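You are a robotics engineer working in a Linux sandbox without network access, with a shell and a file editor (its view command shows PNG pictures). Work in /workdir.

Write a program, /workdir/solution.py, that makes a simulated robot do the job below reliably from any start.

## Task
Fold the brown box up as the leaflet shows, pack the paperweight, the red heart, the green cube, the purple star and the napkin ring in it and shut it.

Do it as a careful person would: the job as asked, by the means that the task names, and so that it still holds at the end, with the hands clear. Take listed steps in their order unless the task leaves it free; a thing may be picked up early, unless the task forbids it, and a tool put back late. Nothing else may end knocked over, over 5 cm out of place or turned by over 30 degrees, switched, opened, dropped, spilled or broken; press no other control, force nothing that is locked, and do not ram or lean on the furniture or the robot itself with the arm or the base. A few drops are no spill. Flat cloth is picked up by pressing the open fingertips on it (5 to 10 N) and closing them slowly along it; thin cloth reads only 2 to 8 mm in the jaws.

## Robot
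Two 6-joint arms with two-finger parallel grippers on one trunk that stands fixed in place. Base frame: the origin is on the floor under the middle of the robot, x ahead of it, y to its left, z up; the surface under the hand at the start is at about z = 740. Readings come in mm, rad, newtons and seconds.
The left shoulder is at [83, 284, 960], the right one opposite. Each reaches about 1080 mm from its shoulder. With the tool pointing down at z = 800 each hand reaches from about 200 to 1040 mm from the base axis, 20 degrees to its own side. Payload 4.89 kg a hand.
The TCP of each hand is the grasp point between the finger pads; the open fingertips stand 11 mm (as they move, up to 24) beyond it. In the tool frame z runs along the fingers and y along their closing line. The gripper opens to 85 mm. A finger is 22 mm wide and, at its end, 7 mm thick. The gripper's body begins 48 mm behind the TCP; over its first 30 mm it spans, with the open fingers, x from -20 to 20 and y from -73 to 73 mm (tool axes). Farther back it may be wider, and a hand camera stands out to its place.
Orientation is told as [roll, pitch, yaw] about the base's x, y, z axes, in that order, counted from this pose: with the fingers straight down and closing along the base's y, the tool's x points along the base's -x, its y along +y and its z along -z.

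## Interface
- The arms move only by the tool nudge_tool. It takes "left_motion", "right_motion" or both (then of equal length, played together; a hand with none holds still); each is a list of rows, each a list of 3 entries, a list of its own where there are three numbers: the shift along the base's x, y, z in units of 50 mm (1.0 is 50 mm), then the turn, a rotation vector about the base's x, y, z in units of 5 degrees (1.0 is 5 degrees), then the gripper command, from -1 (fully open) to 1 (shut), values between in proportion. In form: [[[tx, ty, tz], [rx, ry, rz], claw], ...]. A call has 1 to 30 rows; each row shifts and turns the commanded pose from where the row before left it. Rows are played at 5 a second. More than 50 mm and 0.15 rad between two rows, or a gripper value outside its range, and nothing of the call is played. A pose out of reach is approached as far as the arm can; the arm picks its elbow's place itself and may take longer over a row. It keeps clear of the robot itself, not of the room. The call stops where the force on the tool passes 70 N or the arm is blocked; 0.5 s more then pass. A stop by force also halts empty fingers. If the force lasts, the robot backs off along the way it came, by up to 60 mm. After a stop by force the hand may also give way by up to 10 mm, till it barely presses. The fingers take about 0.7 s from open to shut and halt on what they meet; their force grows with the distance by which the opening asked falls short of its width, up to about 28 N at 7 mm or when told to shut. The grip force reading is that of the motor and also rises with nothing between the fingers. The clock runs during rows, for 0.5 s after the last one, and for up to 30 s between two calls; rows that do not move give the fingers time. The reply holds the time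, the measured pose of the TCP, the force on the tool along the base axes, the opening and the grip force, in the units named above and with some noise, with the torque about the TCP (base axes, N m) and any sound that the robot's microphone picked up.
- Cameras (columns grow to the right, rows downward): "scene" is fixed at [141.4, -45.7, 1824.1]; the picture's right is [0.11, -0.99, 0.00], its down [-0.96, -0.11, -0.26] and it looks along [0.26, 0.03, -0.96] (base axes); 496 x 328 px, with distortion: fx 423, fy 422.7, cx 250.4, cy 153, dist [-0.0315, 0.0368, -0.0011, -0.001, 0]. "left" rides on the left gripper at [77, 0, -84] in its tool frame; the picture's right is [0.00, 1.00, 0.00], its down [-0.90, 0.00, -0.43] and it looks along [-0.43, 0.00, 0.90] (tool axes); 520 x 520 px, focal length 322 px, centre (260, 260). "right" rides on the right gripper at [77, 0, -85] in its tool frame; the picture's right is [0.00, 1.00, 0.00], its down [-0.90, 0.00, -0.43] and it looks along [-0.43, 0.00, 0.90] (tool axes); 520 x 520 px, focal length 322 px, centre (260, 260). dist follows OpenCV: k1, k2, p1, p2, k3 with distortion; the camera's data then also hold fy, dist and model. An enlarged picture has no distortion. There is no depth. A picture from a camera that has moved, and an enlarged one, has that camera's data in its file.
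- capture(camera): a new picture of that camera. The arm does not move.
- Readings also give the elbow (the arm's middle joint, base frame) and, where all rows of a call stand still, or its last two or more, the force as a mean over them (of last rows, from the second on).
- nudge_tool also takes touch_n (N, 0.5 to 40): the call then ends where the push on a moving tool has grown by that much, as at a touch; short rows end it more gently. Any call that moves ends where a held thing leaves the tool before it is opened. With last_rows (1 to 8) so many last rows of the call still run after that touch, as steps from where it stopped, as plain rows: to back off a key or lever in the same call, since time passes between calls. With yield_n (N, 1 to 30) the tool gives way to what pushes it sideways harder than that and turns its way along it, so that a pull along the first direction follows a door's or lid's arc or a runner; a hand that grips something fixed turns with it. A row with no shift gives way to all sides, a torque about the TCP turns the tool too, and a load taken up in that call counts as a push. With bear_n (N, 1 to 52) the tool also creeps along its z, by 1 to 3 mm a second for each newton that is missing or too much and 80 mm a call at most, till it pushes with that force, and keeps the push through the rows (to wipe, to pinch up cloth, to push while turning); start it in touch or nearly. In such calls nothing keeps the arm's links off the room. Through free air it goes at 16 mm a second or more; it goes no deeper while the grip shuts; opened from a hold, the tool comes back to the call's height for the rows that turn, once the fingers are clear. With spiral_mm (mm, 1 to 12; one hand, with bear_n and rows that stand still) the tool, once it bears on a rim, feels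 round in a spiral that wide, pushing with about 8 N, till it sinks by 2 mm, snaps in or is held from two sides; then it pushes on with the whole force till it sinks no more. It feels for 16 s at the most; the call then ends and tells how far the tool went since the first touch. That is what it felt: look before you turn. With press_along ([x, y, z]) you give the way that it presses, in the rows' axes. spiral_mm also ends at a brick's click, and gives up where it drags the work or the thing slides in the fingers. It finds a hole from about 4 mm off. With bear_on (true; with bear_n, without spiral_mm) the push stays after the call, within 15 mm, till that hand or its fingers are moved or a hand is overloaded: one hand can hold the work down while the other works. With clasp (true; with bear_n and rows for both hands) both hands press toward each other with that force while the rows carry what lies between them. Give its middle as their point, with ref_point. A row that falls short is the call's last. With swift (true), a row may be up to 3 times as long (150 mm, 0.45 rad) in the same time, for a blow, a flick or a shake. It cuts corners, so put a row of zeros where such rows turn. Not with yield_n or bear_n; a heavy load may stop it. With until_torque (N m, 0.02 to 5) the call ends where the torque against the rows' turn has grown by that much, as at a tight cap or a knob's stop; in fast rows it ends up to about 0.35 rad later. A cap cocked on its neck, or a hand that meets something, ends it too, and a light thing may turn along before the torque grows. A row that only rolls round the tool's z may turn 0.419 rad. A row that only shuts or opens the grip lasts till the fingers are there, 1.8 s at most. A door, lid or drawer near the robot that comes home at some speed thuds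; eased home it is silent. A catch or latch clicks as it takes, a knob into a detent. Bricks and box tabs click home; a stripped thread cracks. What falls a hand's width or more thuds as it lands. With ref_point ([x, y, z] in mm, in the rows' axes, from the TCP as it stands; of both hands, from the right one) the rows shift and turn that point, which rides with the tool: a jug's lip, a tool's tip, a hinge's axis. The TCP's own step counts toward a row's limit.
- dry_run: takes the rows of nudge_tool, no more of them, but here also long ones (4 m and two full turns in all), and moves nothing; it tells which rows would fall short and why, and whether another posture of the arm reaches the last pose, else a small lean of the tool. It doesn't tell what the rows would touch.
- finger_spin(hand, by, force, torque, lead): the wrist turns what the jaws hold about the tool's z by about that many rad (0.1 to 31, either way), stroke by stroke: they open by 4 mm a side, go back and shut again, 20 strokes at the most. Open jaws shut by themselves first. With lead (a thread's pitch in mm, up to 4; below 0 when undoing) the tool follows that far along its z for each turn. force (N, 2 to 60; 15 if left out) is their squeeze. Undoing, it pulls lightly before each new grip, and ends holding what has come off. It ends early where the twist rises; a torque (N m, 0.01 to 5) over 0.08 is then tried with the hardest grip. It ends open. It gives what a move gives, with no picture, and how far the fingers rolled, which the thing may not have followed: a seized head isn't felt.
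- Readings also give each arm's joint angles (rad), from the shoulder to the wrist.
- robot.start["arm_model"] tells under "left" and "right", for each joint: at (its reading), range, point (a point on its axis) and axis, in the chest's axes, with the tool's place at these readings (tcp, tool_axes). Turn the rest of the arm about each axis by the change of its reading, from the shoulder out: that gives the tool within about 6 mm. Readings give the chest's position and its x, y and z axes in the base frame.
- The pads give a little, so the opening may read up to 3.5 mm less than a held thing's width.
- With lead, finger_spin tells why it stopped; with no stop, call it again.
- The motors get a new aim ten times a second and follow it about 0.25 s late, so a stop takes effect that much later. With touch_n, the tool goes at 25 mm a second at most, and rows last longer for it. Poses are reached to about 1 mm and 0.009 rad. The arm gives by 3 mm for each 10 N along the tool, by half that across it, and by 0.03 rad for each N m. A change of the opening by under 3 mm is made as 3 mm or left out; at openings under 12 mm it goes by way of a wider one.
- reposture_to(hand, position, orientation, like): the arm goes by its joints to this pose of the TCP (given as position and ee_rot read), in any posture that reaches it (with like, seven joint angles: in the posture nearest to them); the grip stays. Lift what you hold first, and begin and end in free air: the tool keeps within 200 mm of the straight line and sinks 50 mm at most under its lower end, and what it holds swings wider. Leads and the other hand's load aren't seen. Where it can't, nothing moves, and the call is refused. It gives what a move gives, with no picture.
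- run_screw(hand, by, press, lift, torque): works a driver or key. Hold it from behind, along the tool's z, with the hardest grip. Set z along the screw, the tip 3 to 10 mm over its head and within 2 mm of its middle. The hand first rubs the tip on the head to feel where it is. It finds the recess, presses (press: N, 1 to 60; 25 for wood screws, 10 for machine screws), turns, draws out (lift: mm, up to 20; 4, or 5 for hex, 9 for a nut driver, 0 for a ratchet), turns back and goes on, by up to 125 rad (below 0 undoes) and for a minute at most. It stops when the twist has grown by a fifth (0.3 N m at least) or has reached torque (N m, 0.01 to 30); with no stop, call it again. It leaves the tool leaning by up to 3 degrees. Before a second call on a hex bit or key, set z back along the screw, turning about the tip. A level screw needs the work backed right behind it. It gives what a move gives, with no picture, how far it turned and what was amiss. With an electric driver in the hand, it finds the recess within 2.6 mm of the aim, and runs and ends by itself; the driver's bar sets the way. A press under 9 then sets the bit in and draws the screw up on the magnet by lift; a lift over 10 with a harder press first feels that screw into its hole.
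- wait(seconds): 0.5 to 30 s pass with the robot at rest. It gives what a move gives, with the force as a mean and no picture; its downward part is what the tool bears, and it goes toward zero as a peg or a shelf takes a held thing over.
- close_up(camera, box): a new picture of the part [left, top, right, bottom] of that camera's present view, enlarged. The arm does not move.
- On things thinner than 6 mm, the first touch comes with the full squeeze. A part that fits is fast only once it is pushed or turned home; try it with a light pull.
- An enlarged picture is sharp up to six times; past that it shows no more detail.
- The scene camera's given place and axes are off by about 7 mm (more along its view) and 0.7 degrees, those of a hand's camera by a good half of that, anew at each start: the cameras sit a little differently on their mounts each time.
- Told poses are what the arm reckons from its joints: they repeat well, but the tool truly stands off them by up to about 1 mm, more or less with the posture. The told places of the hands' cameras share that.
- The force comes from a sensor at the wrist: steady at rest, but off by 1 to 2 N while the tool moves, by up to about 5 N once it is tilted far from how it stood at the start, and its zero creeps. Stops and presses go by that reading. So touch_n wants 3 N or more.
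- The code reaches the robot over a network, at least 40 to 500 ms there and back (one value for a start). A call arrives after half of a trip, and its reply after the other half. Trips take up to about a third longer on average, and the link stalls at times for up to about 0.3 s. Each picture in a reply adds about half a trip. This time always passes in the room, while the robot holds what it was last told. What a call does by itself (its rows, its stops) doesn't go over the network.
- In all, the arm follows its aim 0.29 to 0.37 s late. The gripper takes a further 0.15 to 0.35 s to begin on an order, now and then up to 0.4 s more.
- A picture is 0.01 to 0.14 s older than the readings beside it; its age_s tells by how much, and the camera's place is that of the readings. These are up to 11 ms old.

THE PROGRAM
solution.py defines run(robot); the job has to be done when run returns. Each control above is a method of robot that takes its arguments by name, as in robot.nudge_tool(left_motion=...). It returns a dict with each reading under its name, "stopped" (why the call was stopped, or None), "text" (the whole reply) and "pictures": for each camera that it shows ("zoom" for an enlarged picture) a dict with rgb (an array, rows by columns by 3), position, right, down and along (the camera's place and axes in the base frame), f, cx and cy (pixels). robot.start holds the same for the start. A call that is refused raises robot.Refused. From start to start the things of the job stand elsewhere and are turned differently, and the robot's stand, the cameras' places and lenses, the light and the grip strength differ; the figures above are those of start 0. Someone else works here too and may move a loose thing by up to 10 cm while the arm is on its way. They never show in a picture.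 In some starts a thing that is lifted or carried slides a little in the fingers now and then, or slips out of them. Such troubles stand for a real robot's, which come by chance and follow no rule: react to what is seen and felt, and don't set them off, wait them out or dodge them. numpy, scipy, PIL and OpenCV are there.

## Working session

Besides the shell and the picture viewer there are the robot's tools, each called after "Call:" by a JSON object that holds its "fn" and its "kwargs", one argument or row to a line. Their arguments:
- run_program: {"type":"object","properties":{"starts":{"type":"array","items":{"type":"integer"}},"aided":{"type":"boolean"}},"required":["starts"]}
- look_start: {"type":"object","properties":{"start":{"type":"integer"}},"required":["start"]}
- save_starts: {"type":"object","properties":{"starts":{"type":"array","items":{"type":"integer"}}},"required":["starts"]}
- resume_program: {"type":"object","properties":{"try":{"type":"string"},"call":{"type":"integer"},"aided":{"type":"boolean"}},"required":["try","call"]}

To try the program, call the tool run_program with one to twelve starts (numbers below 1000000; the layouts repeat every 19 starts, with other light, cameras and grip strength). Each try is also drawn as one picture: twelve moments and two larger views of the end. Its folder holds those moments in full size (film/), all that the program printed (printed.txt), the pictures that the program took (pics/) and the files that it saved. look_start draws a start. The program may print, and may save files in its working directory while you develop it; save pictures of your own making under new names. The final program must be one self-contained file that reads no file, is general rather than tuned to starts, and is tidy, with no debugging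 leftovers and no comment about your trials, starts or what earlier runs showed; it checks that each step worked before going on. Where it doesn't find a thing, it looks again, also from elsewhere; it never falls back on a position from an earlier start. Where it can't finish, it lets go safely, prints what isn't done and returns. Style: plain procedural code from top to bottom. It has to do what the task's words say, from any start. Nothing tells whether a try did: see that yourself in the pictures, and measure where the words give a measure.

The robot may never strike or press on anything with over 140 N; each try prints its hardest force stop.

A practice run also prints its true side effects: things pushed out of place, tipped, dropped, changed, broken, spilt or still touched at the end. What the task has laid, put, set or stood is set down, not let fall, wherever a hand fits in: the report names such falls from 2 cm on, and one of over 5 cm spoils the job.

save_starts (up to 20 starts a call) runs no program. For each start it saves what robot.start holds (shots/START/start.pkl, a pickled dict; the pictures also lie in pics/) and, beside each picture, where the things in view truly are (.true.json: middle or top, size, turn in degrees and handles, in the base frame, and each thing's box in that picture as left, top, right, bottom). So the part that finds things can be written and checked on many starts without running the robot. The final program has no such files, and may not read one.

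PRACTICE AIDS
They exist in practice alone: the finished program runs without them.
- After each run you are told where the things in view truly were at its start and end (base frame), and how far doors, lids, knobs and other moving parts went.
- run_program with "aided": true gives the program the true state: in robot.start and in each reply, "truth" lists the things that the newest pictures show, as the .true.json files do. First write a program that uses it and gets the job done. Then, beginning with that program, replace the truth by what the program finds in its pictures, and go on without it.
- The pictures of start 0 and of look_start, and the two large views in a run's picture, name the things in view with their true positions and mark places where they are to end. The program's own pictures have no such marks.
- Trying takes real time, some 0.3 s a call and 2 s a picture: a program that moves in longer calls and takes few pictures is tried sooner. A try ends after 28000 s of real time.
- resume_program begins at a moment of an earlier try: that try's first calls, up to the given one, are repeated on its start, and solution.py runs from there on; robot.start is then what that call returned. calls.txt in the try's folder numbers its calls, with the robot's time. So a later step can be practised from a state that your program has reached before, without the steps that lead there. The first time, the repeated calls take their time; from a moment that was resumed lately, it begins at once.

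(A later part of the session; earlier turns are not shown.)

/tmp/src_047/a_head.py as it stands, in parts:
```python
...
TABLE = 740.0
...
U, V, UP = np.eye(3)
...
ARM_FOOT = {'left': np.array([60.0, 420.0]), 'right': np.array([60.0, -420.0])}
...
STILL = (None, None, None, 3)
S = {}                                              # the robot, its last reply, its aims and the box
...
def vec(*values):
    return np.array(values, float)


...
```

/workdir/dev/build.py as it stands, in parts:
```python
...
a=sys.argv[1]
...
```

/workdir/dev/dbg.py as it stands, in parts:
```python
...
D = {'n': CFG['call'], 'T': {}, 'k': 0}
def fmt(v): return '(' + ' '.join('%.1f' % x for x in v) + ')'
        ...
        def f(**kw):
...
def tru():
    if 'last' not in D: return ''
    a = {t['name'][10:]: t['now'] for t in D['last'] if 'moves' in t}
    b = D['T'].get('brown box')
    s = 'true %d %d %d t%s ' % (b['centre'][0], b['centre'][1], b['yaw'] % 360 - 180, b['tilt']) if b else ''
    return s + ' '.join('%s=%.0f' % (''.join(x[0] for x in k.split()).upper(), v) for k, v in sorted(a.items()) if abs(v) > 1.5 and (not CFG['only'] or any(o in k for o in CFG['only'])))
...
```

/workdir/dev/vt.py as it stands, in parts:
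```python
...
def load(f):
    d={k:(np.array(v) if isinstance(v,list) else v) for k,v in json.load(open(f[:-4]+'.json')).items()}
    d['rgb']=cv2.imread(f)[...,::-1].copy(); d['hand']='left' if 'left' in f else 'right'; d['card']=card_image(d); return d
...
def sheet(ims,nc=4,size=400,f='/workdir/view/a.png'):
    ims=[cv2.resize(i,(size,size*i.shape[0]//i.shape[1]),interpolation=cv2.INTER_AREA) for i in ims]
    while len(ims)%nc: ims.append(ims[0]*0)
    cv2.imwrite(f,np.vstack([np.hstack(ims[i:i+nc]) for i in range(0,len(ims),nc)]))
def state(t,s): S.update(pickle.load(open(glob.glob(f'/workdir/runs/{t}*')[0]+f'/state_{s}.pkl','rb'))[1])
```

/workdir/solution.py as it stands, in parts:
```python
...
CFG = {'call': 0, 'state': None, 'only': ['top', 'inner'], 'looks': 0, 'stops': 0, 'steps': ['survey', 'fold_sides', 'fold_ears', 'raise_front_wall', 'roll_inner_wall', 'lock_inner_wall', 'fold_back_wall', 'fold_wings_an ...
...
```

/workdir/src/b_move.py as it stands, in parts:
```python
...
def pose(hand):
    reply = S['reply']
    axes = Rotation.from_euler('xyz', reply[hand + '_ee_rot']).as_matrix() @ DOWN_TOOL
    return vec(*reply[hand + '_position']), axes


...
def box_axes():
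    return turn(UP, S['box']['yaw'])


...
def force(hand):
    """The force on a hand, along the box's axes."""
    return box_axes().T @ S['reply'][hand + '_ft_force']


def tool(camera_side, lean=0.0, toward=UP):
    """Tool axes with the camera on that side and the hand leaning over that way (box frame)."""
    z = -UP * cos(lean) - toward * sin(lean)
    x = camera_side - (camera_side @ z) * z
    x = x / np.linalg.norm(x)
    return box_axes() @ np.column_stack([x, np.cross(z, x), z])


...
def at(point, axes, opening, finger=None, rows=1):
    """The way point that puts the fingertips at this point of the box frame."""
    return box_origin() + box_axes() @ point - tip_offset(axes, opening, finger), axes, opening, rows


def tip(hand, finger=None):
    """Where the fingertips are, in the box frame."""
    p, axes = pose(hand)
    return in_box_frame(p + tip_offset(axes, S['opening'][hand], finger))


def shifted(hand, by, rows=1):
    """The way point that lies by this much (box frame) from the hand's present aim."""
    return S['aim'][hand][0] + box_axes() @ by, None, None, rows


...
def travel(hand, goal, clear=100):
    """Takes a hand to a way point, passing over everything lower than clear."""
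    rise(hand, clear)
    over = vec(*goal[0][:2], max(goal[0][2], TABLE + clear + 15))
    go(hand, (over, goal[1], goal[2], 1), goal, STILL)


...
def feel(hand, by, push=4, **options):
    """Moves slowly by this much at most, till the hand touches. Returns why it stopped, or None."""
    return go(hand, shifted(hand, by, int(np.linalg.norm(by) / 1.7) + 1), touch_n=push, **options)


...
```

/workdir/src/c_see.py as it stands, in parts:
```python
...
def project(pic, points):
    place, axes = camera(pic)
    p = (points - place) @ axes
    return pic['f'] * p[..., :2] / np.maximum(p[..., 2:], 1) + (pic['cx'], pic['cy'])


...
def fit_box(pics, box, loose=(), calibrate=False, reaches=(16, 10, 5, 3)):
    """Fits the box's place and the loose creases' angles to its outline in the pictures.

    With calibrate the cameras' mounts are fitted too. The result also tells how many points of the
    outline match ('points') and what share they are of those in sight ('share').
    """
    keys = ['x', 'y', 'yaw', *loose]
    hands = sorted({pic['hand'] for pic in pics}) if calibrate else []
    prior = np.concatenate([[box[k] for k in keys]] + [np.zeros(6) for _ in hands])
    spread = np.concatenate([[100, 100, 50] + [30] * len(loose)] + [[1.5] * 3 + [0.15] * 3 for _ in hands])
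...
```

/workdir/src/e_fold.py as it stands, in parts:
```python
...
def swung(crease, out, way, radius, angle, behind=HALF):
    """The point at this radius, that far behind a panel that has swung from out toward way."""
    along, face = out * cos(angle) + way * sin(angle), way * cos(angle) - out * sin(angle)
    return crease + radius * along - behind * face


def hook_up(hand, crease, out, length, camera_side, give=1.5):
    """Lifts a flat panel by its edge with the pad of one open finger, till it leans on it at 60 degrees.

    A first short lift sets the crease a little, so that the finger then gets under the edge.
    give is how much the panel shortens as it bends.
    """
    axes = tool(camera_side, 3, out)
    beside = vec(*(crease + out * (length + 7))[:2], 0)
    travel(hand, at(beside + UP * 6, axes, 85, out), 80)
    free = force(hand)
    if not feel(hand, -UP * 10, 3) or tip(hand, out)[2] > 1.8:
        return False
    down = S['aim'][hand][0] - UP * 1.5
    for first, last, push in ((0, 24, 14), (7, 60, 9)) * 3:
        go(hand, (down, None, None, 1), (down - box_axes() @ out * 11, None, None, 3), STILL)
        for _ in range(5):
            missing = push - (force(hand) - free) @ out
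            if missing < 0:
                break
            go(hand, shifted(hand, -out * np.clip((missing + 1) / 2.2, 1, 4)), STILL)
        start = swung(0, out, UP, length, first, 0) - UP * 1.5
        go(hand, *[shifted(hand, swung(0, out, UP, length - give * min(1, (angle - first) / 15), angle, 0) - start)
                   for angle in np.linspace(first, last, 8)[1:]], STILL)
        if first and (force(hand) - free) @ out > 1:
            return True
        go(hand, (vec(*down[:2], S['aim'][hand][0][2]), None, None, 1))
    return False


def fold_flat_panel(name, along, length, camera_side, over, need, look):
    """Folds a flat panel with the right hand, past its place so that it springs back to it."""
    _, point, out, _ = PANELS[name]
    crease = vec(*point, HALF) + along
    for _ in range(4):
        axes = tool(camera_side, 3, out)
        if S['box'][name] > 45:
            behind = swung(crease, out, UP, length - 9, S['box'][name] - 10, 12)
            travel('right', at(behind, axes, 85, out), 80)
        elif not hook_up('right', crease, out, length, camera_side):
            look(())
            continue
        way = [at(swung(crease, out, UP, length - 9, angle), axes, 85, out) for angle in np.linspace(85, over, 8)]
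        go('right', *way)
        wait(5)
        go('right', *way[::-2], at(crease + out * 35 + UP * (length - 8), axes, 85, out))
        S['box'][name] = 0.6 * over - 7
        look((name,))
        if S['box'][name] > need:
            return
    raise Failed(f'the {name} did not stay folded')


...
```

Call:
{"fn": "run_program", "kwargs": {
  "starts": [13,16],
  "aided": true
}}

```text
start 13: the program ran to its end; ended at 597 s after 235 calls; force stops 1, the hardest at 70 N; side effects: box lid is still touched; picture: runs/049_start13/film.png
truly, at the start (base frame, mm): brown box middle [550.0, -73.0, 741.0], turned -154.0 degrees; paperweight middle [550.0, 355.0, 757.0], turned 106.0 degrees; brown box inside top [551.0, -74.0, 743.0], turned -154.0 degrees; red heart middle [530.0, 270.0, 757.0], turned 117.0 degrees; green cube middle [466.0, 331.0, 762.0], turned 128.0 degrees; purple star middle [443.0, 244.0, 757.0], turned 139.0 degrees; napkin ring middle [381.0, 306.0, 759.0], turned 150.0 degrees; brown box left side middle [652.0, -23.0, 741.0], turned to 0.0 degrees (shut 90.0, open 0.0); brown box left back ear middle [703.0, -129.0, 741.0], turned to 0.0 degrees (shut 90.0, open 0.0); brown box back wall middle [601.0, -179.0, 741.0], turned to -0.0 degrees (shut 90.0, open 0.0); brown box left front ear middle [600.0, 82.0, 741.0], turned to -0.0 degrees (shut 90.0, open 0.0); small carrying board middle [476.0, 294.0, 744.0], turned 106.0 degrees; brown box front wall middle [498.0, 34.0, 741.0], turned to -0.0 degrees (shut 90.0, open 0.0); box leaflet middle [911.0, -7.0, 873.0], turned -103.0 degrees; brown box left lid wing middle [745.0, -239.0, 741.0], turned to 0.0 degrees (shut 90.0, open 0.0); brown box right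 side middle [448.0, -122.0, 741.0], turned to 0.0 degrees (shut 90.0, open 0.0)
truly, at the end (base frame, mm): brown box middle [453.0, -280.0, 794.0], turned 178.0 degrees; paperweight middle [550.0, 355.0, 757.0], turned 106.0 degrees; brown box inside top [453.0, -282.0, 794.0], turned 178.0 degrees; red heart middle [530.0, 270.0, 757.0], turned 117.0 degrees; green cube middle [466.0, 331.0, 762.0], turned 128.0 degrees; purple star middle [443.0, 244.0, 757.0], turned 139.0 degrees; napkin ring middle [381.0, 306.0, 759.0], turned 150.0 degrees; brown box right lid wing middle [343.0, -495.0, 742.0], turned to 0.6 degrees (shut 90.0, open 0.0); brown box back wall middle [449.0, -382.0, 741.0], turned to 34.9 degrees (shut 90.0, open 0.0); brown box lid middle [446.0, -495.0, 741.0], turned to 0.0 degrees (shut 90.0, open 0.0); brown box left back ear middle [507.0, -370.0, 766.0], turned to 90.3 degrees (shut 90.0, open 0.0); brown box right back ear middle [392.0, -365.0, 766.0], turned to 92.7 degrees (shut 90.0, open 0.0); brown box left lid wing middle [528.0, -501.0, 762.0], turned to 89.9 degrees (shut 90.0, open 0.0); brown box lid flap middle [442.0, -603.0, 742.0], turned to 0.3 degrees (shut 90.0, open 0.0); brown box right side middle [365.0, -293.0, 816.0], turned to 89.2 degrees (shut 90.0, open 0.0); brown box left side middle [539.0, -298.0, 816.0], turned to 89.3 degrees (shut 90.0, open 0.0)
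truly, parts that move: brown box left side turns from 90 (shut) to 0 (open) degrees: 0 at the start, 0 to 146.7 on the way, 89.3 at the end; brown box left back ear turns from 90 (shut) to 0 (open) degrees: 0 at the start, -27.9 to 156.7 on the way, 90.3 at the end; brown box back wall turns from 90 (shut) to 0 (open) degrees: -0 at the start, -0.1 to 90.5 on the way, 34.9 at the end; brown box left front ear turns from 90 (shut) to 0 (open) degrees: -0 at the start, -27.9 to 157.1 on the way, 89.6 at the end; brown box front wall turns from 90 (shut) to 0 (open) degrees: -0 at the start, -0 to 91.9 on the way, 89.5 at the end; brown box left lid wing turns from 90 (shut) to 0 (open) degrees: 0 at the start, 0 to 153.5 on the way, 89.9 at the end; brown box right side turns from 90 (shut) to 0 (open) degrees: 0 at the start, 0 to 143.6 on the way, 89.2 at the end; brown box wall top turns from 90 (shut) to 0 (open) degrees: -0 at the start, -0 to 92.1 on the way, 88.2 at the end
== survey #0 
== fold_sides #17 x=549 y=-72 yaw=26 
== fold_ears #74 x=446 y=-263 yaw=-0 far side=85 near side=83 
  look 9 l 445.1 -260.8 -0.2 q 0.64/98 | true 447 -262 0 t0 
== raise_front_wall #110 
== roll_inner_wall #129 front=49 
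== lock_inner_wall #142 
== fold_back_wall #167 true 449 -260 0 t0 IW=88 WT=91
== fold_wings_and_f #180 floor=35 
  hook False #203..223 (-133.0 -264.8 29.5) (-0.1 0.4 -0.4)
line 146, in move < line 155, in go < line 518, in hook_up < line 1162, in hook_up < line 535, in fold_flat_panel < line 757, in fold_wings_and_flap < line 1197, in run <run_path>.Failed: a hand was stopped: stopped in row 5 (right hand): the force on the tool passed its limit at 70 N (the readings are from after the stop); the commanded pose is now the measured one
#233 {'left': ('(0.9 -168.5 3.5)', '(-0.4 0.6 3.2)'), 'right': ('(-87.7 -263.6 2.8)', '(-0.6 1.3 -0.2)')}

start 16: the program ran to its end; ended at 161 s after 69 calls; force stops 1, the hardest at 70 N; side effects: box is still touched; picture: runs/049_start16/film.png
truly, at the start (base frame, mm): brown box middle [422.0, -279.0, 741.0], turned -165.0 degrees; paperweight middle [552.0, 273.0, 757.0], turned -165.0 degrees; brown box inside top [422.0, -281.0, 743.0], turned -165.0 degrees; red heart middle [636.0, 250.0, 757.0], turned -154.0 degrees; green cube middle [574.0, 188.0, 762.0], turned -143.0 degrees; purple star middle [660.0, 163.0, 757.0], turned -132.0 degrees; napkin ring middle [596.0, 103.0, 759.0], turned -121.0 degrees; teal t-shirt middle [707.0, 468.0, 786.0], its own corners (two of the hem, then the upper outer ends) [[712.0, 496.0, 786.0], [614.0, 458.0, 741.0], [690.0, 494.0, 741.0], [780.0, 349.0, 741.0]], the middle of its top edge [695.0, 439.0, 747.0], 12% lying open; small carrying board middle [611.0, 198.0, 744.0], turned -165.0 degrees; box leaflet middle [735.0, -203.0, 873.0], turned -81.0 degrees; brown box left side middle [531.0, -249.0, 741.0], turned to -0.0 degrees (shut 90.0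, open 0.0); brown box left back ear middle [562.0, -362.0, 741.0], turned to 0.0 degrees (shut 90.0, open 0.0); brown box left front ear middle [500.0, -136.0, 741.0], turned to -0.0 degrees (shut 90.0, open 0.0); brown box back wall middle [453.0, -393.0, 741.0], turned to -0.0 degrees (shut 90.0, open 0.0); brown box front wall middle [391.0, -165.0, 741.0], turned to -0.0 degrees (shut 90.0, open 0.0); brown box left lid wing middle [583.0, -478.0, 741.0], turned to 0.0 degrees (shut 90.0, open 0.0)
truly, at the end (base frame, mm): brown box middle [449.0, -261.0, 741.0], turned -178.0 degrees; brown box inside top [449.0, -263.0, 743.0], turned -178.0 degrees; red heart middle [636.0, 250.0, 757.0], turned -154.0 degrees; purple star middle [660.0, 163.0, 757.0], turned -132.0 degrees; napkin ring middle [596.0, 103.0, 759.0], turned -121.0 degrees; brown box right side middle [336.0, -265.0, 744.0], turned to 5.4 degrees (shut 90.0, open 0.0); brown box front wall middle [445.0, -143.0, 742.0], turned to 0.2 degrees (shut 90.0, open 0.0); brown box right back ear middle [340.0, -382.0, 744.0], turned to 0.0 degrees (shut 90.0, open 0.0); brown box wall top middle [444.0, -113.0, 742.0], turned to -0.0 degrees (shut 90.0, open 0.0); brown box left front ear middle [540.0, -142.0, 767.0], turned to -11.6 degrees (shut 90.0, open 0.0); brown box left side middle [538.0, -259.0, 768.0], turned to 85.0 degrees (shut 90.0, open 0.0); brown box inner wall middle [443.0, -84.0, 742.0], turned to -0.0 degrees (shut 90.0, open 0.0); brown box right front ear middle [332.0, -147.0, 744.0], turned to 0.2 degrees (shut 90.0, open 0.0); brown box back wall middle [452.0, -380.0, 741.0], turned to 0.0 degrees (shut 90.0, open 0.0); brown box right lid wing middle [353.0, -499.0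, 742.0], turned to 0.0 degrees (shut 90.0, open 0.0); brown box left back ear middle [547.0, -375.0, 767.0], turned to -11.6 degrees (shut 90.0, open 0.0)
truly, parts that move: brown box left side turns from 90 (shut) to 0 (open) degrees: -0 at the start, -0 to 146.7 on the way, 85 at the end; brown box left back ear turns from 90 (shut) to 0 (open) degrees: 0 at the start, -27.9 to 0 on the way, -11.6 at the end; brown box left front ear turns from 90 (shut) to 0 (open) degrees: -0 at the start, -27.9 to -0 on the way, -11.6 at the end; brown box back wall turns from 90 (shut) to 0 (open) degrees: -0 at the start, -0.4 to 0.1 on the way, 0 at the end; brown box front wall turns from 90 (shut) to 0 (open) degrees: -0 at the start, -0 to 0.2 on the way, 0.2 at the end; brown box left lid wing turns from 90 (shut) to 0 (open) degrees: 0 at the start, 0 to 0 on the way, 0 at the end; brown box right lid wing turns from 90 (shut) to 0 (open) degrees: 0 at the start, 0 to 0 on the way, 0 at the end; brown box lid flap turns from 90 (shut) to 0 (open) degrees: 0 at the start, 0 to 0 on the way, 0 at the end
== survey #0 
== fold_sides #17 x=420 y=-277 yaw=16 
line 146, in move < line 155, in go < line 511, in hook_up < line 1162, in hook_up < line 535, in fold_flat_panel < line 574, in fold_side < line 604, in fold_sides < line 1197, in run <run_path>.Failed: a hand was stopped: stopped in row 3 (right hand): the force on the tool passed its limit at 70 N (the readings are from after the stop); the commanded pose is now the measured one
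#67 {'left': ('(2.6 54.7 7.7)', '(-1.0 0.0 2.0)'), 'right': ('(-104.3 -36.6 1.3)', '(0.6 -1.0 1.3)')}
```

```bash
cd /workdir
cat > dev/x5.py <<'E'
# verbose hooks
_hook2 = hook_up; _go = go
def go(hand, *way, **kw):
    try: return _go(hand, *way, **kw)
    finally:
        if D.get('out') is not None:
            o = D['out']; a = S['aim'][hand][0] - pose(hand)[0]; a = box_axes().T @ a; f = force(hand); t = tip(hand, o)
            print('   #%d r %.1f z %.1f lag %.1f %.1f F %.1f %.1f' % (D['n'], (t - D['crease']) @ o, t[2], a @ o, a[2], f @ o, f[2]), tru()[18:] if CFG['looks'] > 1 else '')
def hook_up(hand, crease, out, *a, **kw):
    D['k_hook'] = D.get('k_hook', 0) + 1
    if D['k_hook'] >= CFG.get('first', 1): D['out'] = out; D['crease'] = crease
    print('  hook', D['k_hook'], fmt(out), '%.1f %.1f %.1f' % (S['box']['x'], S['box']['y'], S['box']['yaw']), tru()[:20])
    try: return _hook2(hand, crease, out, *a, **kw)
    finally: D['out'] = None
E
python3 dev/build.py fold_sides 049_start16:fold_sides looks=0 stops=0 only=side x=x5.py
```

```text
resume 049_start16 call 17
```

Call:
{"fn": "resume_program", "kwargs": {
  "try": "049_start16",
  "call": 17,
  "aided": true
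}}

```text
start 16: the program ran to its end; ended at 177 s after 57 calls; force stops 0; side effects: box is still touched; picture: runs/050_start16/film.png
truly, at the start (base frame, mm): brown box middle [422.0, -279.0, 741.0], turned -165.0 degrees; paperweight middle [552.0, 273.0, 757.0], turned -165.0 degrees; brown box inside top [422.0, -281.0, 743.0], turned -165.0 degrees; red heart middle [636.0, 250.0, 757.0], turned -154.0 degrees; green cube middle [574.0, 188.0, 762.0], turned -143.0 degrees; purple star middle [660.0, 163.0, 757.0], turned -132.0 degrees; napkin ring middle [596.0, 103.0, 759.0], turned -121.0 degrees; teal t-shirt middle [707.0, 468.0, 786.0], its own corners (two of the hem, then the upper outer ends) [[712.0, 496.0, 786.0], [614.0, 458.0, 741.0], [690.0, 494.0, 741.0], [780.0, 349.0, 741.0]], the middle of its top edge [695.0, 439.0, 747.0], 12% lying open; small carrying board middle [611.0, 198.0, 744.0], turned -165.0 degrees; box leaflet middle [735.0, -203.0, 873.0], turned -81.0 degrees; brown box left side middle [531.0, -249.0, 741.0], turned to -0.0 degrees (shut 90.0, open 0.0); brown box left back ear middle [562.0, -362.0, 741.0], turned to 0.0 degrees (shut 90.0, open 0.0); brown box left front ear middle [500.0, -136.0, 741.0], turned to -0.0 degrees (shut 90.0, open 0.0); brown box back wall middle [453.0, -393.0, 741.0], turned to -0.0 degrees (shut 90.0, open 0.0); brown box front wall middle [391.0, -165.0, 741.0], turned to -0.0 degrees (shut 90.0, open 0.0); brown box left lid wing middle [583.0, -478.0, 741.0], turned to 0.0 degrees (shut 90.0, open 0.0)
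truly, at the end (base frame, mm): brown box middle [450.0, -261.0, 741.0], turned -178.0 degrees; paperweight middle [552.0, 273.0, 757.0], turned -165.0 degrees; brown box inside top [450.0, -263.0, 743.0], turned -178.0 degrees; red heart middle [636.0, 250.0, 757.0], turned -154.0 degrees; green cube middle [574.0, 188.0, 762.0], turned -143.0 degrees; purple star middle [660.0, 163.0, 757.0], turned -132.0 degrees; napkin ring middle [596.0, 103.0, 759.0], turned -121.0 degrees; brown box front wall middle [445.0, -143.0, 742.0], turned to 0.1 degrees (shut 90.0, open 0.0); brown box wall top middle [444.0, -113.0, 742.0], turned to -0.0 degrees (shut 90.0, open 0.0); brown box right front ear middle [352.0, -147.0, 767.0], turned to -8.4 degrees (shut 90.0, open 0.0); brown box right side middle [360.0, -264.0, 768.0], turned to 83.9 degrees (shut 90.0, open 0.0); brown box left front ear middle [540.0, -140.0, 767.0], turned to -11.8 degrees (shut 90.0, open 0.0); brown box left side middle [539.0, -257.0, 768.0], turned to 85.0 degrees (shut 90.0, open 0.0); brown box inner wall middle [443.0, -83.0, 742.0], turned to -0.0 degrees (shut 90.0, open 0.0); brown box back wall middle [454.0, -379.0, 742.0], turned to 0.1 degrees (shut 90.0, open 0.0); brown box right back ear middle [361.0, -382.0, 767.0], turned to -8.4 degrees (shut 90.0, open 0.0)
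truly, parts that move: brown box left side turns from 90 (shut) to 0 (open) degrees: -0 at the start, -0 to 146.7 on the way, 85 at the end; brown box left back ear turns from 90 (shut) to 0 (open) degrees: 0 at the start, -27.9 to 0 on the way, -11.8 at the end; brown box left front ear turns from 90 (shut) to 0 (open) degrees: -0 at the start, -27.9 to -0 on the way, -11.8 at the end; brown box back wall turns from 90 (shut) to 0 (open) degrees: -0 at the start, -0.2 to 0.1 on the way, 0.1 at the end; brown box front wall turns from 90 (shut) to 0 (open) degrees: -0 at the start, -0 to 0.1 on the way, 0.1 at the end; brown box left lid wing turns from 90 (shut) to 0 (open) degrees: 0 at the start, 0 to 0 on the way, 0 at the end; brown box right lid wing turns from 90 (shut) to 0 (open) degrees: 0 at the start, 0 to 0.1 on the way, 0.1 at the end; brown box lid flap turns from 90 (shut) to 0 (open) degrees: 0 at the start, 0 to 0 on the way, 0 at the end
== fold_sides #17 x=420 y=-277 yaw=16 
  hook 1 (1.0 0.0 0.0) 420.4 -279.8 15.7 true 422 -279 15 t0 
   #25 r 59.1 z 6.3 lag 0.8 -0.4 F 0.6 -0.3 
   #26 r 59.4 z 0.2 lag 0.0 0.0 F 0.7 0.6 
   #27 r 53.5 z 0.3 lag -4.9 -1.1 F 14.0 0.2 
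   #28 r 53.0 z 0.4 lag -5.4 -1.2 F 16.9 -0.3 
   #29 r 46.7 z 23.6 lag -5.1 -2.0 F 13.5 0.8 
   #30 r 59.2 z 20.7 lag 0.2 0.4 F 0.2 -0.2 
   #31 r 51.8 z 0.2 lag -3.3 -1.1 F 9.7 0.3 
   #32 r 24.1 z 40.1 lag -2.4 -1.3 F 7.1 2.8 
  hook 2 (-1.0 -0.0 -0.0) 443.5 -260.1 1.2 true 445 -260 1 t0 L
   #59 r 59.9 z 6.6 lag 0.0 -0.7 F 0.0 -0.3 
   #60 r 60.0 z 0.2 lag 0.0 0.0 F -0.1 0.0 
   #61 r 50.5 z -0.1 lag -1.4 -0.7 F 7.8 4.9 
   #62 r 49.4 z -0.3 lag -3.5 -0.3 F 16.5 7.9 
   #63 r 43.1 z 19.9 lag -3.2 1.6 F 11.6 -0.8 
   #64 r 58.8 z 21.1 lag 1.1 -0.1 F -0.6 -0.6 
   #65 r 47.4 z -0.1 lag 1.6 -1.0 F 1.3 5.6 
   #66 r 47.0 z -0.2 lag -1.8 -0.7 F 7.9 5.1 
   #67 r 46.8 z -0.2 lag -2.6 -0.6 F 11.4 5.7 
   #68 r 17.8 z 38.9 lag -0.6 -0.4 F 5.9 2.4 
== end #74 t=177
```

```bash
cd /workdir; python3 dev/build.py fold_wings_and_flap 049_start13:fold_wings_and_flap looks=0 stops=0 only=wing x=x5.py
```

```text
resume 049_start13 call 180
```

Call:
{"fn": "resume_program", "kwargs": {
  "try": "049_start13",
  "call": 180,
  "aided": true
}}

```text
start 13: the program ran to its end; ended at 567 s after 42 calls; force stops 1, the hardest at 70 N; side effects: box lid is still touched; picture: runs/051_start13/film.png
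truly, at the start (base frame, mm): brown box middle [550.0, -73.0, 741.0], turned -154.0 degrees; paperweight middle [550.0, 355.0, 757.0], turned 106.0 degrees; brown box inside top [551.0, -74.0, 743.0], turned -154.0 degrees; red heart middle [530.0, 270.0, 757.0], turned 117.0 degrees; green cube middle [466.0, 331.0, 762.0], turned 128.0 degrees; purple star middle [443.0, 244.0, 757.0], turned 139.0 degrees; napkin ring middle [381.0, 306.0, 759.0], turned 150.0 degrees; brown box left side middle [652.0, -23.0, 741.0], turned to 0.0 degrees (shut 90.0, open 0.0); brown box left back ear middle [703.0, -129.0, 741.0], turned to 0.0 degrees (shut 90.0, open 0.0); brown box back wall middle [601.0, -179.0, 741.0], turned to -0.0 degrees (shut 90.0, open 0.0); brown box left front ear middle [600.0, 82.0, 741.0], turned to -0.0 degrees (shut 90.0, open 0.0); small carrying board middle [476.0, 294.0, 744.0], turned 106.0 degrees; brown box front wall middle [498.0, 34.0, 741.0], turned to -0.0 degrees (shut 90.0, open 0.0); box leaflet middle [911.0, -7.0, 873.0], turned -103.0 degrees; brown box left lid wing middle [745.0, -239.0, 741.0], turned to 0.0 degrees (shut 90.0, open 0.0); brown box right side middle [448.0, -122.0, 741.0], turned to 0.0 degrees (shut 90.0, open 0.0)
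truly, at the end (base frame, mm): brown box middle [451.0, -280.0, 795.0], turned 179.0 degrees; paperweight middle [550.0, 355.0, 757.0], turned 106.0 degrees; red heart middle [530.0, 270.0, 757.0], turned 117.0 degrees; green cube middle [466.0, 331.0, 762.0], turned 128.0 degrees; purple star middle [443.0, 244.0, 757.0], turned 139.0 degrees; napkin ring middle [381.0, 306.0, 759.0], turned 150.0 degrees; brown box right lid wing middle [345.0, -496.0, 743.0], turned to 4.7 degrees (shut 90.0, open 0.0); brown box lid middle [448.0, -494.0, 741.0], turned to 0.0 degrees (shut 90.0, open 0.0); brown box left lid wing middle [529.0, -499.0, 762.0], turned to 90.9 degrees (shut 90.0, open 0.0); brown box lid flap middle [446.0, -602.0, 742.0], turned to 0.3 degrees (shut 90.0, open 0.0); brown box right side middle [364.0, -294.0, 816.0], turned to 89.3 degrees (shut 90.0, open 0.0); brown box left side middle [538.0, -297.0, 816.0], turned to 89.3 degrees (shut 90.0, open 0.0); brown box inner wall middle [452.0, -226.0, 866.0], turned to 91.2 degrees (shut 90.0, open 0.0); brown box wall top middle [452.0, -238.0, 889.0], turned to 88.0 degrees (shut 90.0, open 0.0); brown box front wall middle [452.0, -220.0, 870.0], turned to 89.5 degrees (shut 90.0, open 0.0); brown box left front ear middle [510.0, -224.0, 868.0], turned to 89.6 degrees (shut 90.0, open 0.0)
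truly, parts that move: brown box left side turns from 90 (shut) to 0 (open) degrees: 0 at the start, 0 to 146.7 on the way, 89.3 at the end; brown box left back ear turns from 90 (shut) to 0 (open) degrees: 0 at the start, -27.9 to 156.7 on the way, 90.3 at the end; brown box back wall turns from 90 (shut) to 0 (open) degrees: -0 at the start, -0.1 to 90.5 on the way, 35.5 at the end; brown box left front ear turns from 90 (shut) to 0 (open) degrees: -0 at the start, -27.9 to 157.1 on the way, 89.6 at the end; brown box front wall turns from 90 (shut) to 0 (open) degrees: -0 at the start, -0 to 91.9 on the way, 89.5 at the end; brown box left lid wing turns from 90 (shut) to 0 (open) degrees: 0 at the start, 0 to 155 on the way, 90.9 at the end; brown box right side turns from 90 (shut) to 0 (open) degrees: 0 at the start, 0 to 143.6 on the way, 89.3 at the end; brown box wall top turns from 90 (shut) to 0 (open) degrees: -0 at the start, -0 to 92.1 on the way, 88 at the end
== fold_wings_and_f #180 floor=35 
  hook 1 (1.0 0.0 0.0) 448.7 -262.4 -0.9 true 448 -278 -1 t36
   #188 r 51.0 z 6.4 lag 0.5 -0.2 F -0.5 -0.4 
   #189 r 51.4 z -0.3 lag 0.0 0.0 F -0.0 0.8 
   #190 r 44.8 z -0.4 lag -4.4 -1.2 F 13.8 0.2 
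   #191 r 39.4 z 18.3 lag -4.1 -0.9 F 11.7 0.0 
   #192 r 50.5 z 16.1 lag 0.8 0.8 F -0.6 -0.5 
   #193 r 43.5 z -0.4 lag -3.1 -1.2 F 8.2 1.9 
   #194 r 43.3 z -0.5 lag -3.9 -1.1 F 11.4 0.9 
   #195 r 18.9 z 32.8 lag -2.2 -1.1 F 5.7 3.3 
  hook 2 (-1.0 -0.0 -0.0) 451.9 -264.3 -2.0 true 450 -280 -1 t36
   #202 r 51.5 z 7.1 lag 0.1 -1.0 F 0.4 0.4 
   #203 r 51.4 z -2.3 lag 0.0 0.0 F 0.9 0.7 
   #204 r 50.7 z -2.6 lag -10.2 -0.9 F 40.4 31.9 
   #205 r 34.8 z 15.4 lag 0.5 -0.1 F 0.5 -0.2 
   #206 r 51.3 z 15.3 lag 0.2 -0.1 F 0.1 -0.3 
   #207 r 50.1 z -1.4 lag -9.4 -1.7 F 35.8 -2.4 
   #208 r 17.1 z 29.8 lag 0.7 -0.2 F 0.6 0.3 
   #209 r 50.4 z 29.0 lag 1.1 0.5 F 0.6 0.1 
   #210 r 50.2 z -1.2 lag -9.5 -1.8 F 38.0 25.8 
   #211 r 35.0 z 14.9 lag 0.2 0.4 F 1.2 0.3 
   #212 r 51.3 z 15.0 lag 0.1 0.2 F 0.3 0.0 
   #213 r 50.7 z -1.5 lag -10.1 -1.6 F 34.1 3.9 
   #214 r 16.9 z 29.7 lag 0.9 -0.1 F 1.0 0.5 
   #215 r 51.0 z 28.8 lag 0.5 0.6 F 0.1 0.1 
   #216 r 43.0 z -0.5 lag -2.3 -2.4 F 10.0 10.9 
   #217 r 42.9 z -0.5 lag -4.6 -2.4 F 17.0 11.8 
   #218 r 37.0 z 15.0 lag -4.1 0.9 F 17.8 1.0 
   #219 r 50.5 z 14.9 lag 1.0 0.3 F 1.0 -0.2 
   #220 r 51.1 z -1.5 lag 0.0 0.0 F 0.6 2.9 
line 146, in move < line 155, in go < line 1216, in go < line 511, in hook_up < line 1162, in hook_up < line 1225, in hook_up < line 535, in fold_flat_panel < line 757, in fold_wings_and_flap < line 1197, in run <run_path>.Failed: a hand was stopped: stopped in row 3 (right hand): the force on the tool passed its limit at 70 N (the readings are from after the stop); the commanded pose is now the measured one
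#220 {'left': ('(1.2 -169.1 3.5)', '(-1.2 3.1 4.6)'), 'right': ('(-90.7 -265.6 0.3)', '(-0.6 1.2 2.9)')}
```

```bash
cd /workdir; cat dev/ortho.py | head -30; python3 - <<'E'
exec(open('dev/vt.py').read())
ims=[]
for t in ['049_start13','049_start16','048_start14','047_start20','047_start21','047_start22','047_start24','047_start27','047_start30','045_start0','045_start12','046_start18']:
    state(t,'fold_sides')
    f=sorted(glob.glob('runs/'+t+'/pics/*_right.png'))[1]
    p=load(f)
    xs=np.arange(200,420,1.0); ys=np.arange(50,-650,-1.0)
    X,Y=np.meshgrid(xs,ys,indexing='ij')
    g=np.stack([X,Y,np.full(X.shape,TABLE)],-1)
    px=project(p,g).astype(np.float32)
    im=cv2.remap(p['rgb'][...,::-1].copy(),px[...,0],px[...,1],cv2.INTER_LINEAR)
    for x in (250,300,350): cv2.line(im,(0,x-200),(699,x-200),(0,255,255) if x==300 else (255,255,0),1)
    cv2.putText(im,t,(4,210),0,0.8,(0,0,255),2)
    ims.append(im)
sheet(ims,3,460)
E
```

```text
import sys,pickle; sys.path.insert(0,'dev')
from lib import *
out,T=pickle.load(open('runs/003_start8/survey.pkl','rb'))
S['T']=T; true_frame()
# refine the angle from far pivots
for n,t in T.items():
    if 'moves' in t:
        print(n[10:], 'c',toB(t['centre']).round(1),'piv',toB(t['pivot']).round(1),'ax',(S['B'].T@t['axis']).round(2),[toB(h).round(1) for h in t.get('handles',[])],t['shut_open'])
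sc=3.0
us=np.arange(-160,160,1/sc); vs=np.arange(-400,230,1/sc)
Vv,Uu=np.meshgrid(vs[::-1],us[::-1])
P=S['o']+np.stack([Uu,Vv,Uu*0+3],-1)@S['B'].T
img=np.zeros(Uu.shape+(3,),np.uint8); best=np.full(Uu.shape,1e9)
for p in out:
    uv=project(p,P).astype(np.float32); h,w=p['rgb'].shape[:2]
    ok=(uv[...,0]>1)&(uv[...,0]<w-2)&(uv[...,1]>1)&(uv[...,1]<h-2)
    d=np.linalg.norm((P-p['position'])[...,:2],axis=-1)+(1000 if p['f']<400 else 0)
    ok&=d<best; best[ok]=d[ok]
    img[ok]=cv2.remap(p['rgb'],uv[...,0],uv[...,1],cv2.INTER_CUBIC)[ok]
img=img[...,::-1].copy()
for v in range(-400,230,20):
    x=int((vs[-1]-v)*sc); cv2.line(img,(x,0),(x,12),(0,255,255)); cv2.putText(img,str(v),(x-15,25),0,0.4,(0,255,255))
for u in range(-160,160,20):
    y=int((us[-1]-u)*sc); cv2.line(img,(0,y),(12,y),(0,255,255)); cv2.putText(img,str(u),(14,y+4),0,0.4,(0,255,255))
cv2.imwrite('view/ortho.png',img)
```

View /workdir/view/a.png

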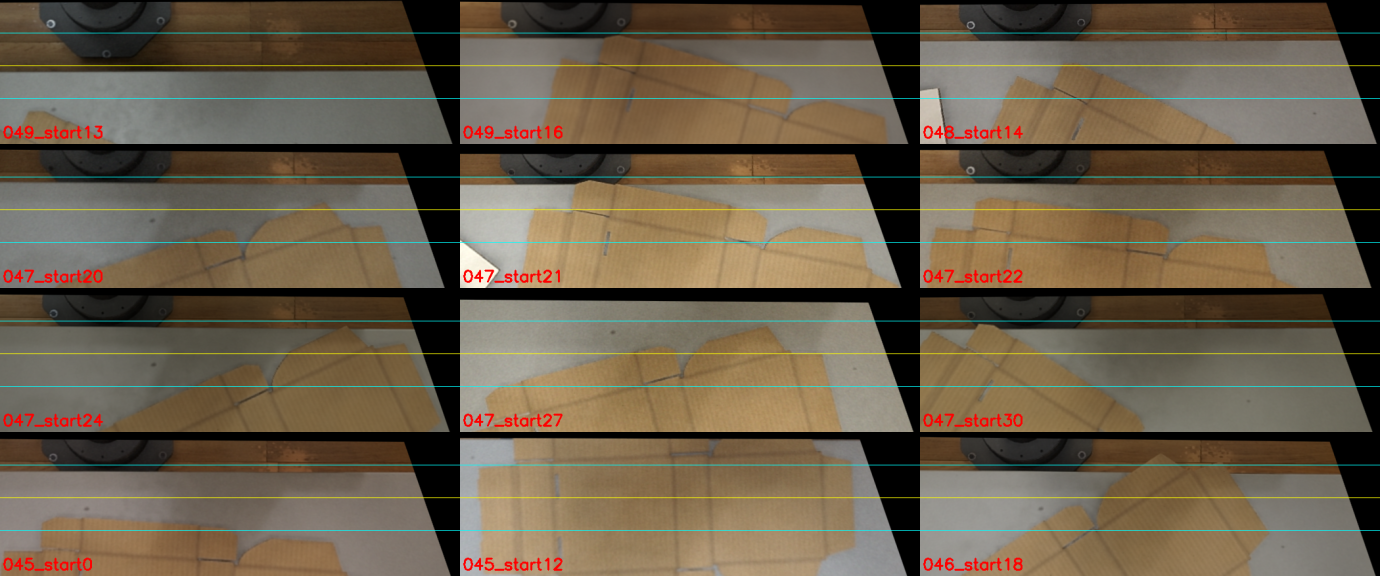

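```bash
cd /workdir; python3 - <<'E'
exec(open('dev/vt.py').read())
ims=[]
for i in range(19):
    st=pickle.load(open(f'shots/{i}/start.pkl','rb'))
    p=st['pictures']['scene']
    xs=np.arange(100,1000,4.0); ys=np.arange(700,-900,-4.0)
    X,Y=np.meshgrid(xs,ys,indexing='ij')
    g=np.stack([X,Y,np.full(X.shape,TABLE)],-1)-np.array(p['position'])
    z=g@np.array(p['along']); px=np.stack([p['cx']+p['f']*(g@np.array(p['right']))/z,p['cy']+p['f']*(g@np.array(p['down']))/z],-1).astype(np.float32)
    im=cv2.remap(p['rgb'][...,::-1].copy(),px[...,0],px[...,1],cv2.INTER_LINEAR)
    for x in (300,600): cv2.line(im,(0,(x-100)//4),(399,(x-100)//4),(0,255,255),1)
    cv2.line(im,((700+650)//4,0),((700+650)//4,225),(0,255,255),1)
    cv2.putText(im,str(i),(4,215),0,0.8,(0,0,255),2)
    ims.append(im)
sheet(ims,4,350)
E
```

```text
(no output)
```

View /workdir/view/a.png

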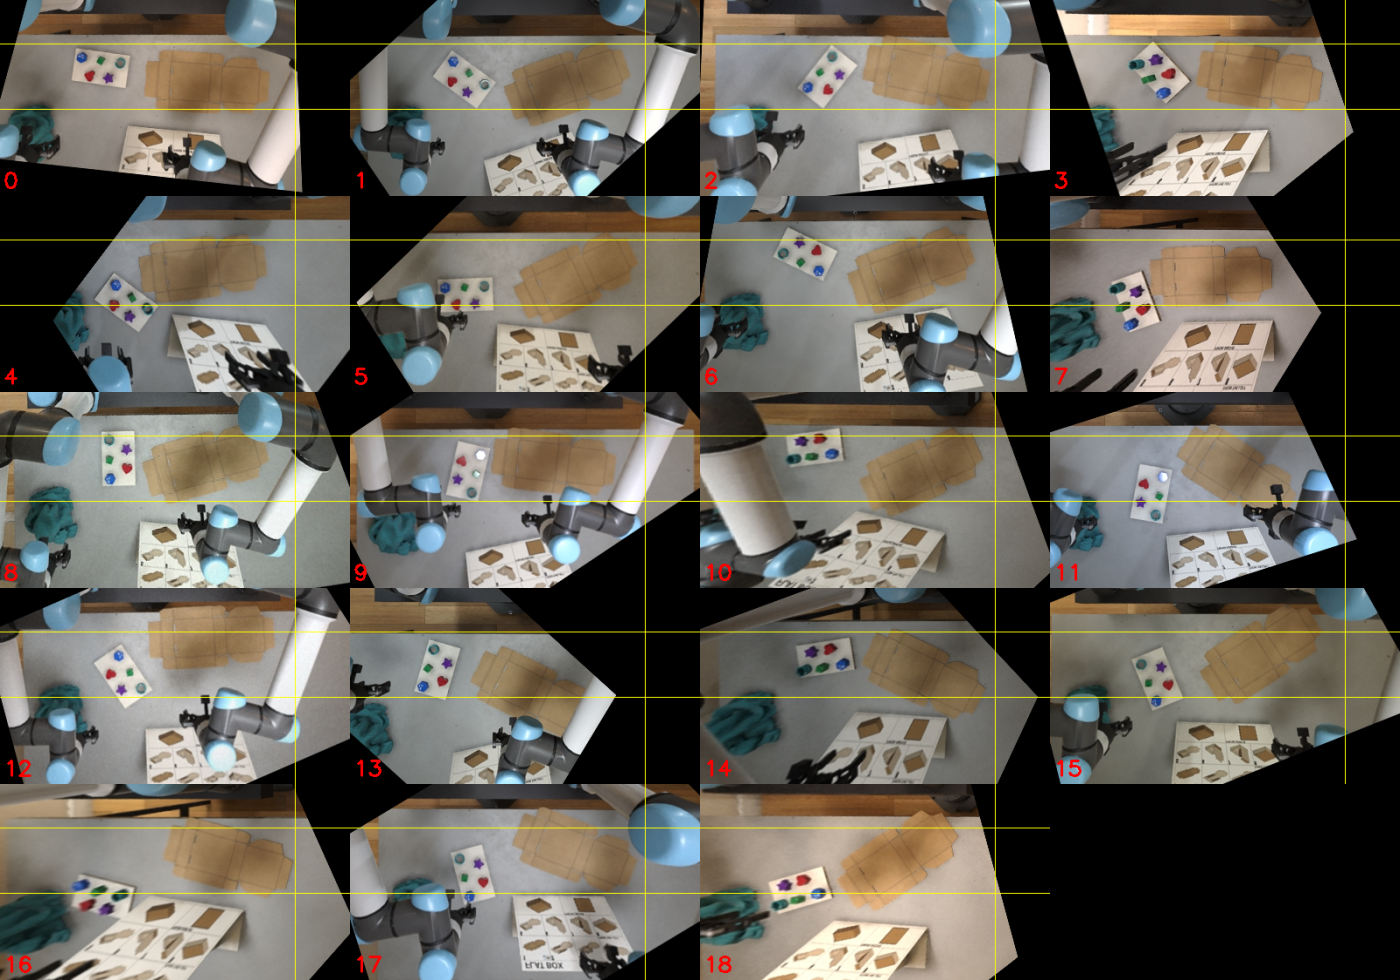

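```bash
cd /workdir; python3 - <<'E'
s=open('src/e_fold.py').read()
i=s.index('def hook_up('); j=s.index('def fold_flat_panel(')
s=s[:i]+'''def hook_up(hand, crease, out, length, camera_side, give=1.5):
    """Lifts a flat panel by its edge with the pad of one open finger, till it leans on it at 60 degrees.

    A first short lift sets the crease a little, so that the finger then gets under the edge.
    give is how much the panel shortens as it bends.
    """
    axes = tool(camera_side, 3, out)
    beside = vec(*(crease + out * (length + 7))[:2], 0)
    travel(hand, at(beside + UP * 6, axes, 85, out), 80)
    free = force(hand)
    feel(hand, -UP * 10, 3)
    table = max(tip(hand, out)[2], -0.3)            # beyond the table's edge the finger ends lower
    if table > 1.8:
        return False
    # The arm's give lifts a finger that pulls toward the arm's foot, and wedges one that pushes away from it.
    reach = pose(hand)[0][:2] - ARM_FOOT[hand]
    height = table + np.interp((box_axes() @ out)[:2] @ reach / np.linalg.norm(reach), (-0.5, 0.4), (0.9, -1.5))
    for first, last, push in ((0, 24, 14), (7, 60, 9)) * 3:
        go(hand, at(beside + UP * height, axes, 85, out, 2))
        if go(hand, shifted(hand, -out * 11, 3), STILL, touch_n=28):
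            return False
        for _ in range(5):
            missing = push - (force(hand) - free) @ out
            if missing < 0:
                break
            go(hand, shifted(hand, -out * np.clip((missing + 1) / 2.2, 1, 4)), STILL)
        start = swung(0, out, UP, length, first, 0) - UP * 1.5
        go(hand, *[shifted(hand, swung(0, out, UP, length - give * min(1, (angle - first) / 15), angle, 0) - start)
                   for angle in np.linspace(first, last, 8)[1:]], STILL)
        if first and (force(hand) - free) @ out > 1:
            return True
        go(hand, at(beside + UP * tip(hand, out)[2], axes, 85, out))
    return False


'''+s[j:]
open('src/e_fold.py','w').write(s)
E
python3 dev/build.py fold_wings_and_flap 049_start13:fold_wings_and_flap looks=0 stops=0 only=wing x=x5.py
```

```text
resume 049_start13 call 180
```

Call:
{"fn": "resume_program", "kwargs": {
  "try": "049_start13",
  "call": 180,
  "aided": true
}}

```text
start 13: the program ran to its end; ended at 614 s after 61 calls; force stops 0; side effects: none; picture: runs/052_start13/film.png
truly, at the start (base frame, mm): brown box middle [550.0, -73.0, 741.0], turned -154.0 degrees; paperweight middle [550.0, 355.0, 757.0], turned 106.0 degrees; brown box inside top [551.0, -74.0, 743.0], turned -154.0 degrees; red heart middle [530.0, 270.0, 757.0], turned 117.0 degrees; green cube middle [466.0, 331.0, 762.0], turned 128.0 degrees; purple star middle [443.0, 244.0, 757.0], turned 139.0 degrees; napkin ring middle [381.0, 306.0, 759.0], turned 150.0 degrees; brown box left side middle [652.0, -23.0, 741.0], turned to 0.0 degrees (shut 90.0, open 0.0); brown box left back ear middle [703.0, -129.0, 741.0], turned to 0.0 degrees (shut 90.0, open 0.0); brown box back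 wall middle [601.0, -179.0, 741.0], turned to -0.0 degrees (shut 90.0, open 0.0); brown box left front ear middle [600.0, 82.0, 741.0], turned to -0.0 degrees (shut 90.0, open 0.0); small carrying board middle [476.0, 294.0, 744.0], turned 106.0 degrees; brown box front wall middle [498.0, 34.0, 741.0], turned to -0.0 degrees (shut 90.0, open 0.0); box leaflet middle [911.0, -7.0, 873.0], turned -103.0 degrees; brown box left lid wing middle [745.0, -239.0, 741.0], turned to 0.0 degrees (shut 90.0, open 0.0); brown box right side middle [448.0, -122.0, 741.0], turned to 0.0 degrees (shut 90.0, open 0.0)
truly, at the end (base frame, mm): brown box middle [450.0, -278.0, 793.0], turned 179.0 degrees; paperweight middle [550.0, 355.0, 757.0], turned 106.0 degrees; brown box inside top [450.0, -280.0, 794.0], turned 179.0 degrees; red heart middle [530.0, 270.0, 757.0], turned 117.0 degrees; green cube middle [466.0, 331.0, 762.0], turned 128.0 degrees; purple star middle [443.0, 244.0, 757.0], turned 139.0 degrees; napkin ring middle [381.0, 306.0, 759.0], turned 150.0 degrees; brown box left lid wing middle [528.0, -498.0, 763.0], turned to 90.6 degrees (shut 90.0, open 0.0); brown box lid flap middle [445.0, -591.0, 761.0], turned to 59.7 degrees (shut 90.0, open 0.0); brown box lid middle [446.0, -493.0, 742.0], turned to -0.8 degrees (shut 90.0, open 0.0); brown box right lid wing middle [364.0, -495.0, 763.0], turned to 89.7 degrees (shut 90.0, open 0.0); brown box left back ear middle [506.0, -367.0, 766.0], turned to 90.3 degrees (shut 90.0, open 0.0); brown box left side middle [537.0, -294.0, 815.0], turned to 89.3 degrees (shut 90.0, open 0.0); brown box back wall middle [449.0, -380.0, 742.0], turned to 35.0 degrees (shut 90.0, open 0.0); brown box right back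 ear middle [391.0, -364.0, 766.0], turned to 92.6 degrees (shut 90.0, open 0.0); brown box wall top middle [451.0, -235.0, 887.0], turned to 88.0 degrees (shut 90.0, open 0.0)
truly, parts that move: brown box left side turns from 90 (shut) to 0 (open) degrees: 0 at the start, 0 to 89.4 on the way, 89.3 at the end; brown box left back ear turns from 90 (shut) to 0 (open) degrees: 0 at the start, 0 to 90.4 on the way, 90.3 at the end; brown box back wall turns from 90 (shut) to 0 (open) degrees: -0 at the start, -0 to 35.9 on the way, 35 at the end; brown box left front ear turns from 90 (shut) to 0 (open) degrees: -0 at the start, -0 to -0 on the way, -0 at the end; brown box front wall turns from 90 (shut) to 0 (open) degrees: -0 at the start, -0 to 89.5 on the way, 89.5 at the end; brown box left lid wing turns from 90 (shut) to 0 (open) degrees: 0 at the start, 0 to 154.5 on the way, 90.6 at the end; brown box right side turns from 90 (shut) to 0 (open) degrees: 0 at the start, 0 to 89.4 on the way, 89.2 at the end; brown box wall top turns from 90 (shut) to 0 (open) degrees: 88.2 at the start, 88 to 88.2 on the way, 88 at the end
== fold_wings_and_f #180 floor=35 
  hook 1 (1.0 0.0 0.0) 448.7 -262.8 -0.9 true 448 -278 -1 t36
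   #188 r 51.1 z 5.9 lag 0.4 -0.0 F -0.8 0.1 
   #189 r 50.9 z -0.4 lag 0.0 0.0 F -0.8 1.0 
   #190 r 52.2 z -0.5 lag -0.7 -1.2 F -0.4 4.1 
   #191 r 44.3 z -0.2 lag -3.8 -1.4 F 11.1 0.7 
   #192 r 43.8 z 0.0 lag -4.6 -1.5 F 14.4 -0.2 
   #193 r 38.5 z 18.7 lag -4.5 -1.1 F 12.2 0.8 
   #194 r 51.2 z 18.1 lag 0.2 0.5 F -0.4 0.1 
   #195 r 51.5 z -0.6 lag 0.0 -1.1 F -0.1 4.1 
   #196 r 42.9 z -0.4 lag -2.4 -1.2 F 7.5 2.2 
   #197 r 42.8 z -0.4 lag -3.3 -1.2 F 9.6 1.4 
   #198 r 19.1 z 32.8 lag -2.2 -1.1 F 6.4 3.1 
  hook 2 (-1.0 -0.0 -0.0) 451.5 -264.2 -1.9 true 450 -280 -1 t36
   #205 r 51.5 z 5.6 lag 0.1 0.6 F -0.3 0.6 
   #206 r 51.0 z -2.4 lag 0.0 0.0 F 1.8 2.0 
   #207 r 51.7 z 1.1 lag -0.1 -0.3 F 0.5 -0.2 
   #208 r 42.8 z 0.9 lag -2.2 -0.0 F 8.7 -0.1 
   #209 r 42.1 z 0.7 lag -4.2 0.4 F 15.1 0.7 
   #210 r 36.1 z 20.1 lag -3.5 -0.1 F 12.2 0.7 
   #211 r 52.1 z 20.4 lag -0.6 -0.3 F -0.1 0.4 
   #212 r 51.8 z 0.1 lag -0.2 0.6 F 0.8 -0.2 
   #213 r 41.2 z 0.4 lag -0.7 0.3 F 2.1 -0.1 
   #214 r 40.7 z 0.3 lag -3.6 0.7 F 11.8 1.2 
   #215 r 16.2 z 35.0 lag -1.8 -0.8 F 7.0 2.7 
  hook 3 (-0.0 -1.0 -0.0) 451.3 -264.9 -1.4 true 451 -280 -1 t36
   #222 r 50.4 z 6.0 lag 0.4 -0.0 F 0.1 0.0 
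   #223 r 50.5 z -0.3 lag 0.0 0.0 F 0.3 0.9 
   #224 r 51.0 z -0.4 lag -0.1 -1.1 F 0.6 2.4 
   #225 r 42.1 z -0.4 lag -2.2 -1.2 F 6.1 3.2 
   #226 r 41.9 z -0.5 lag -5.9 -0.9 F 16.8 1.0 
   #227 r 36.4 z 19.9 lag -5.6 -2.3 F 15.7 4.3 
   #228 r 50.5 z 19.3 lag 0.3 0.4 F 0.1 0.5 
   #229 r 50.4 z -0.5 lag 0.4 -1.3 F -1.1 3.7 
   #230 r 41.3 z -0.4 lag -1.4 -1.2 F 5.2 3.6 
   #231 r 41.0 z -0.4 lag -3.4 -1.1 F 9.6 2.8 
   #232 r 16.7 z 31.7 lag -1.5 -0.6 F 3.9 2.1 
== end #241 t=614
```

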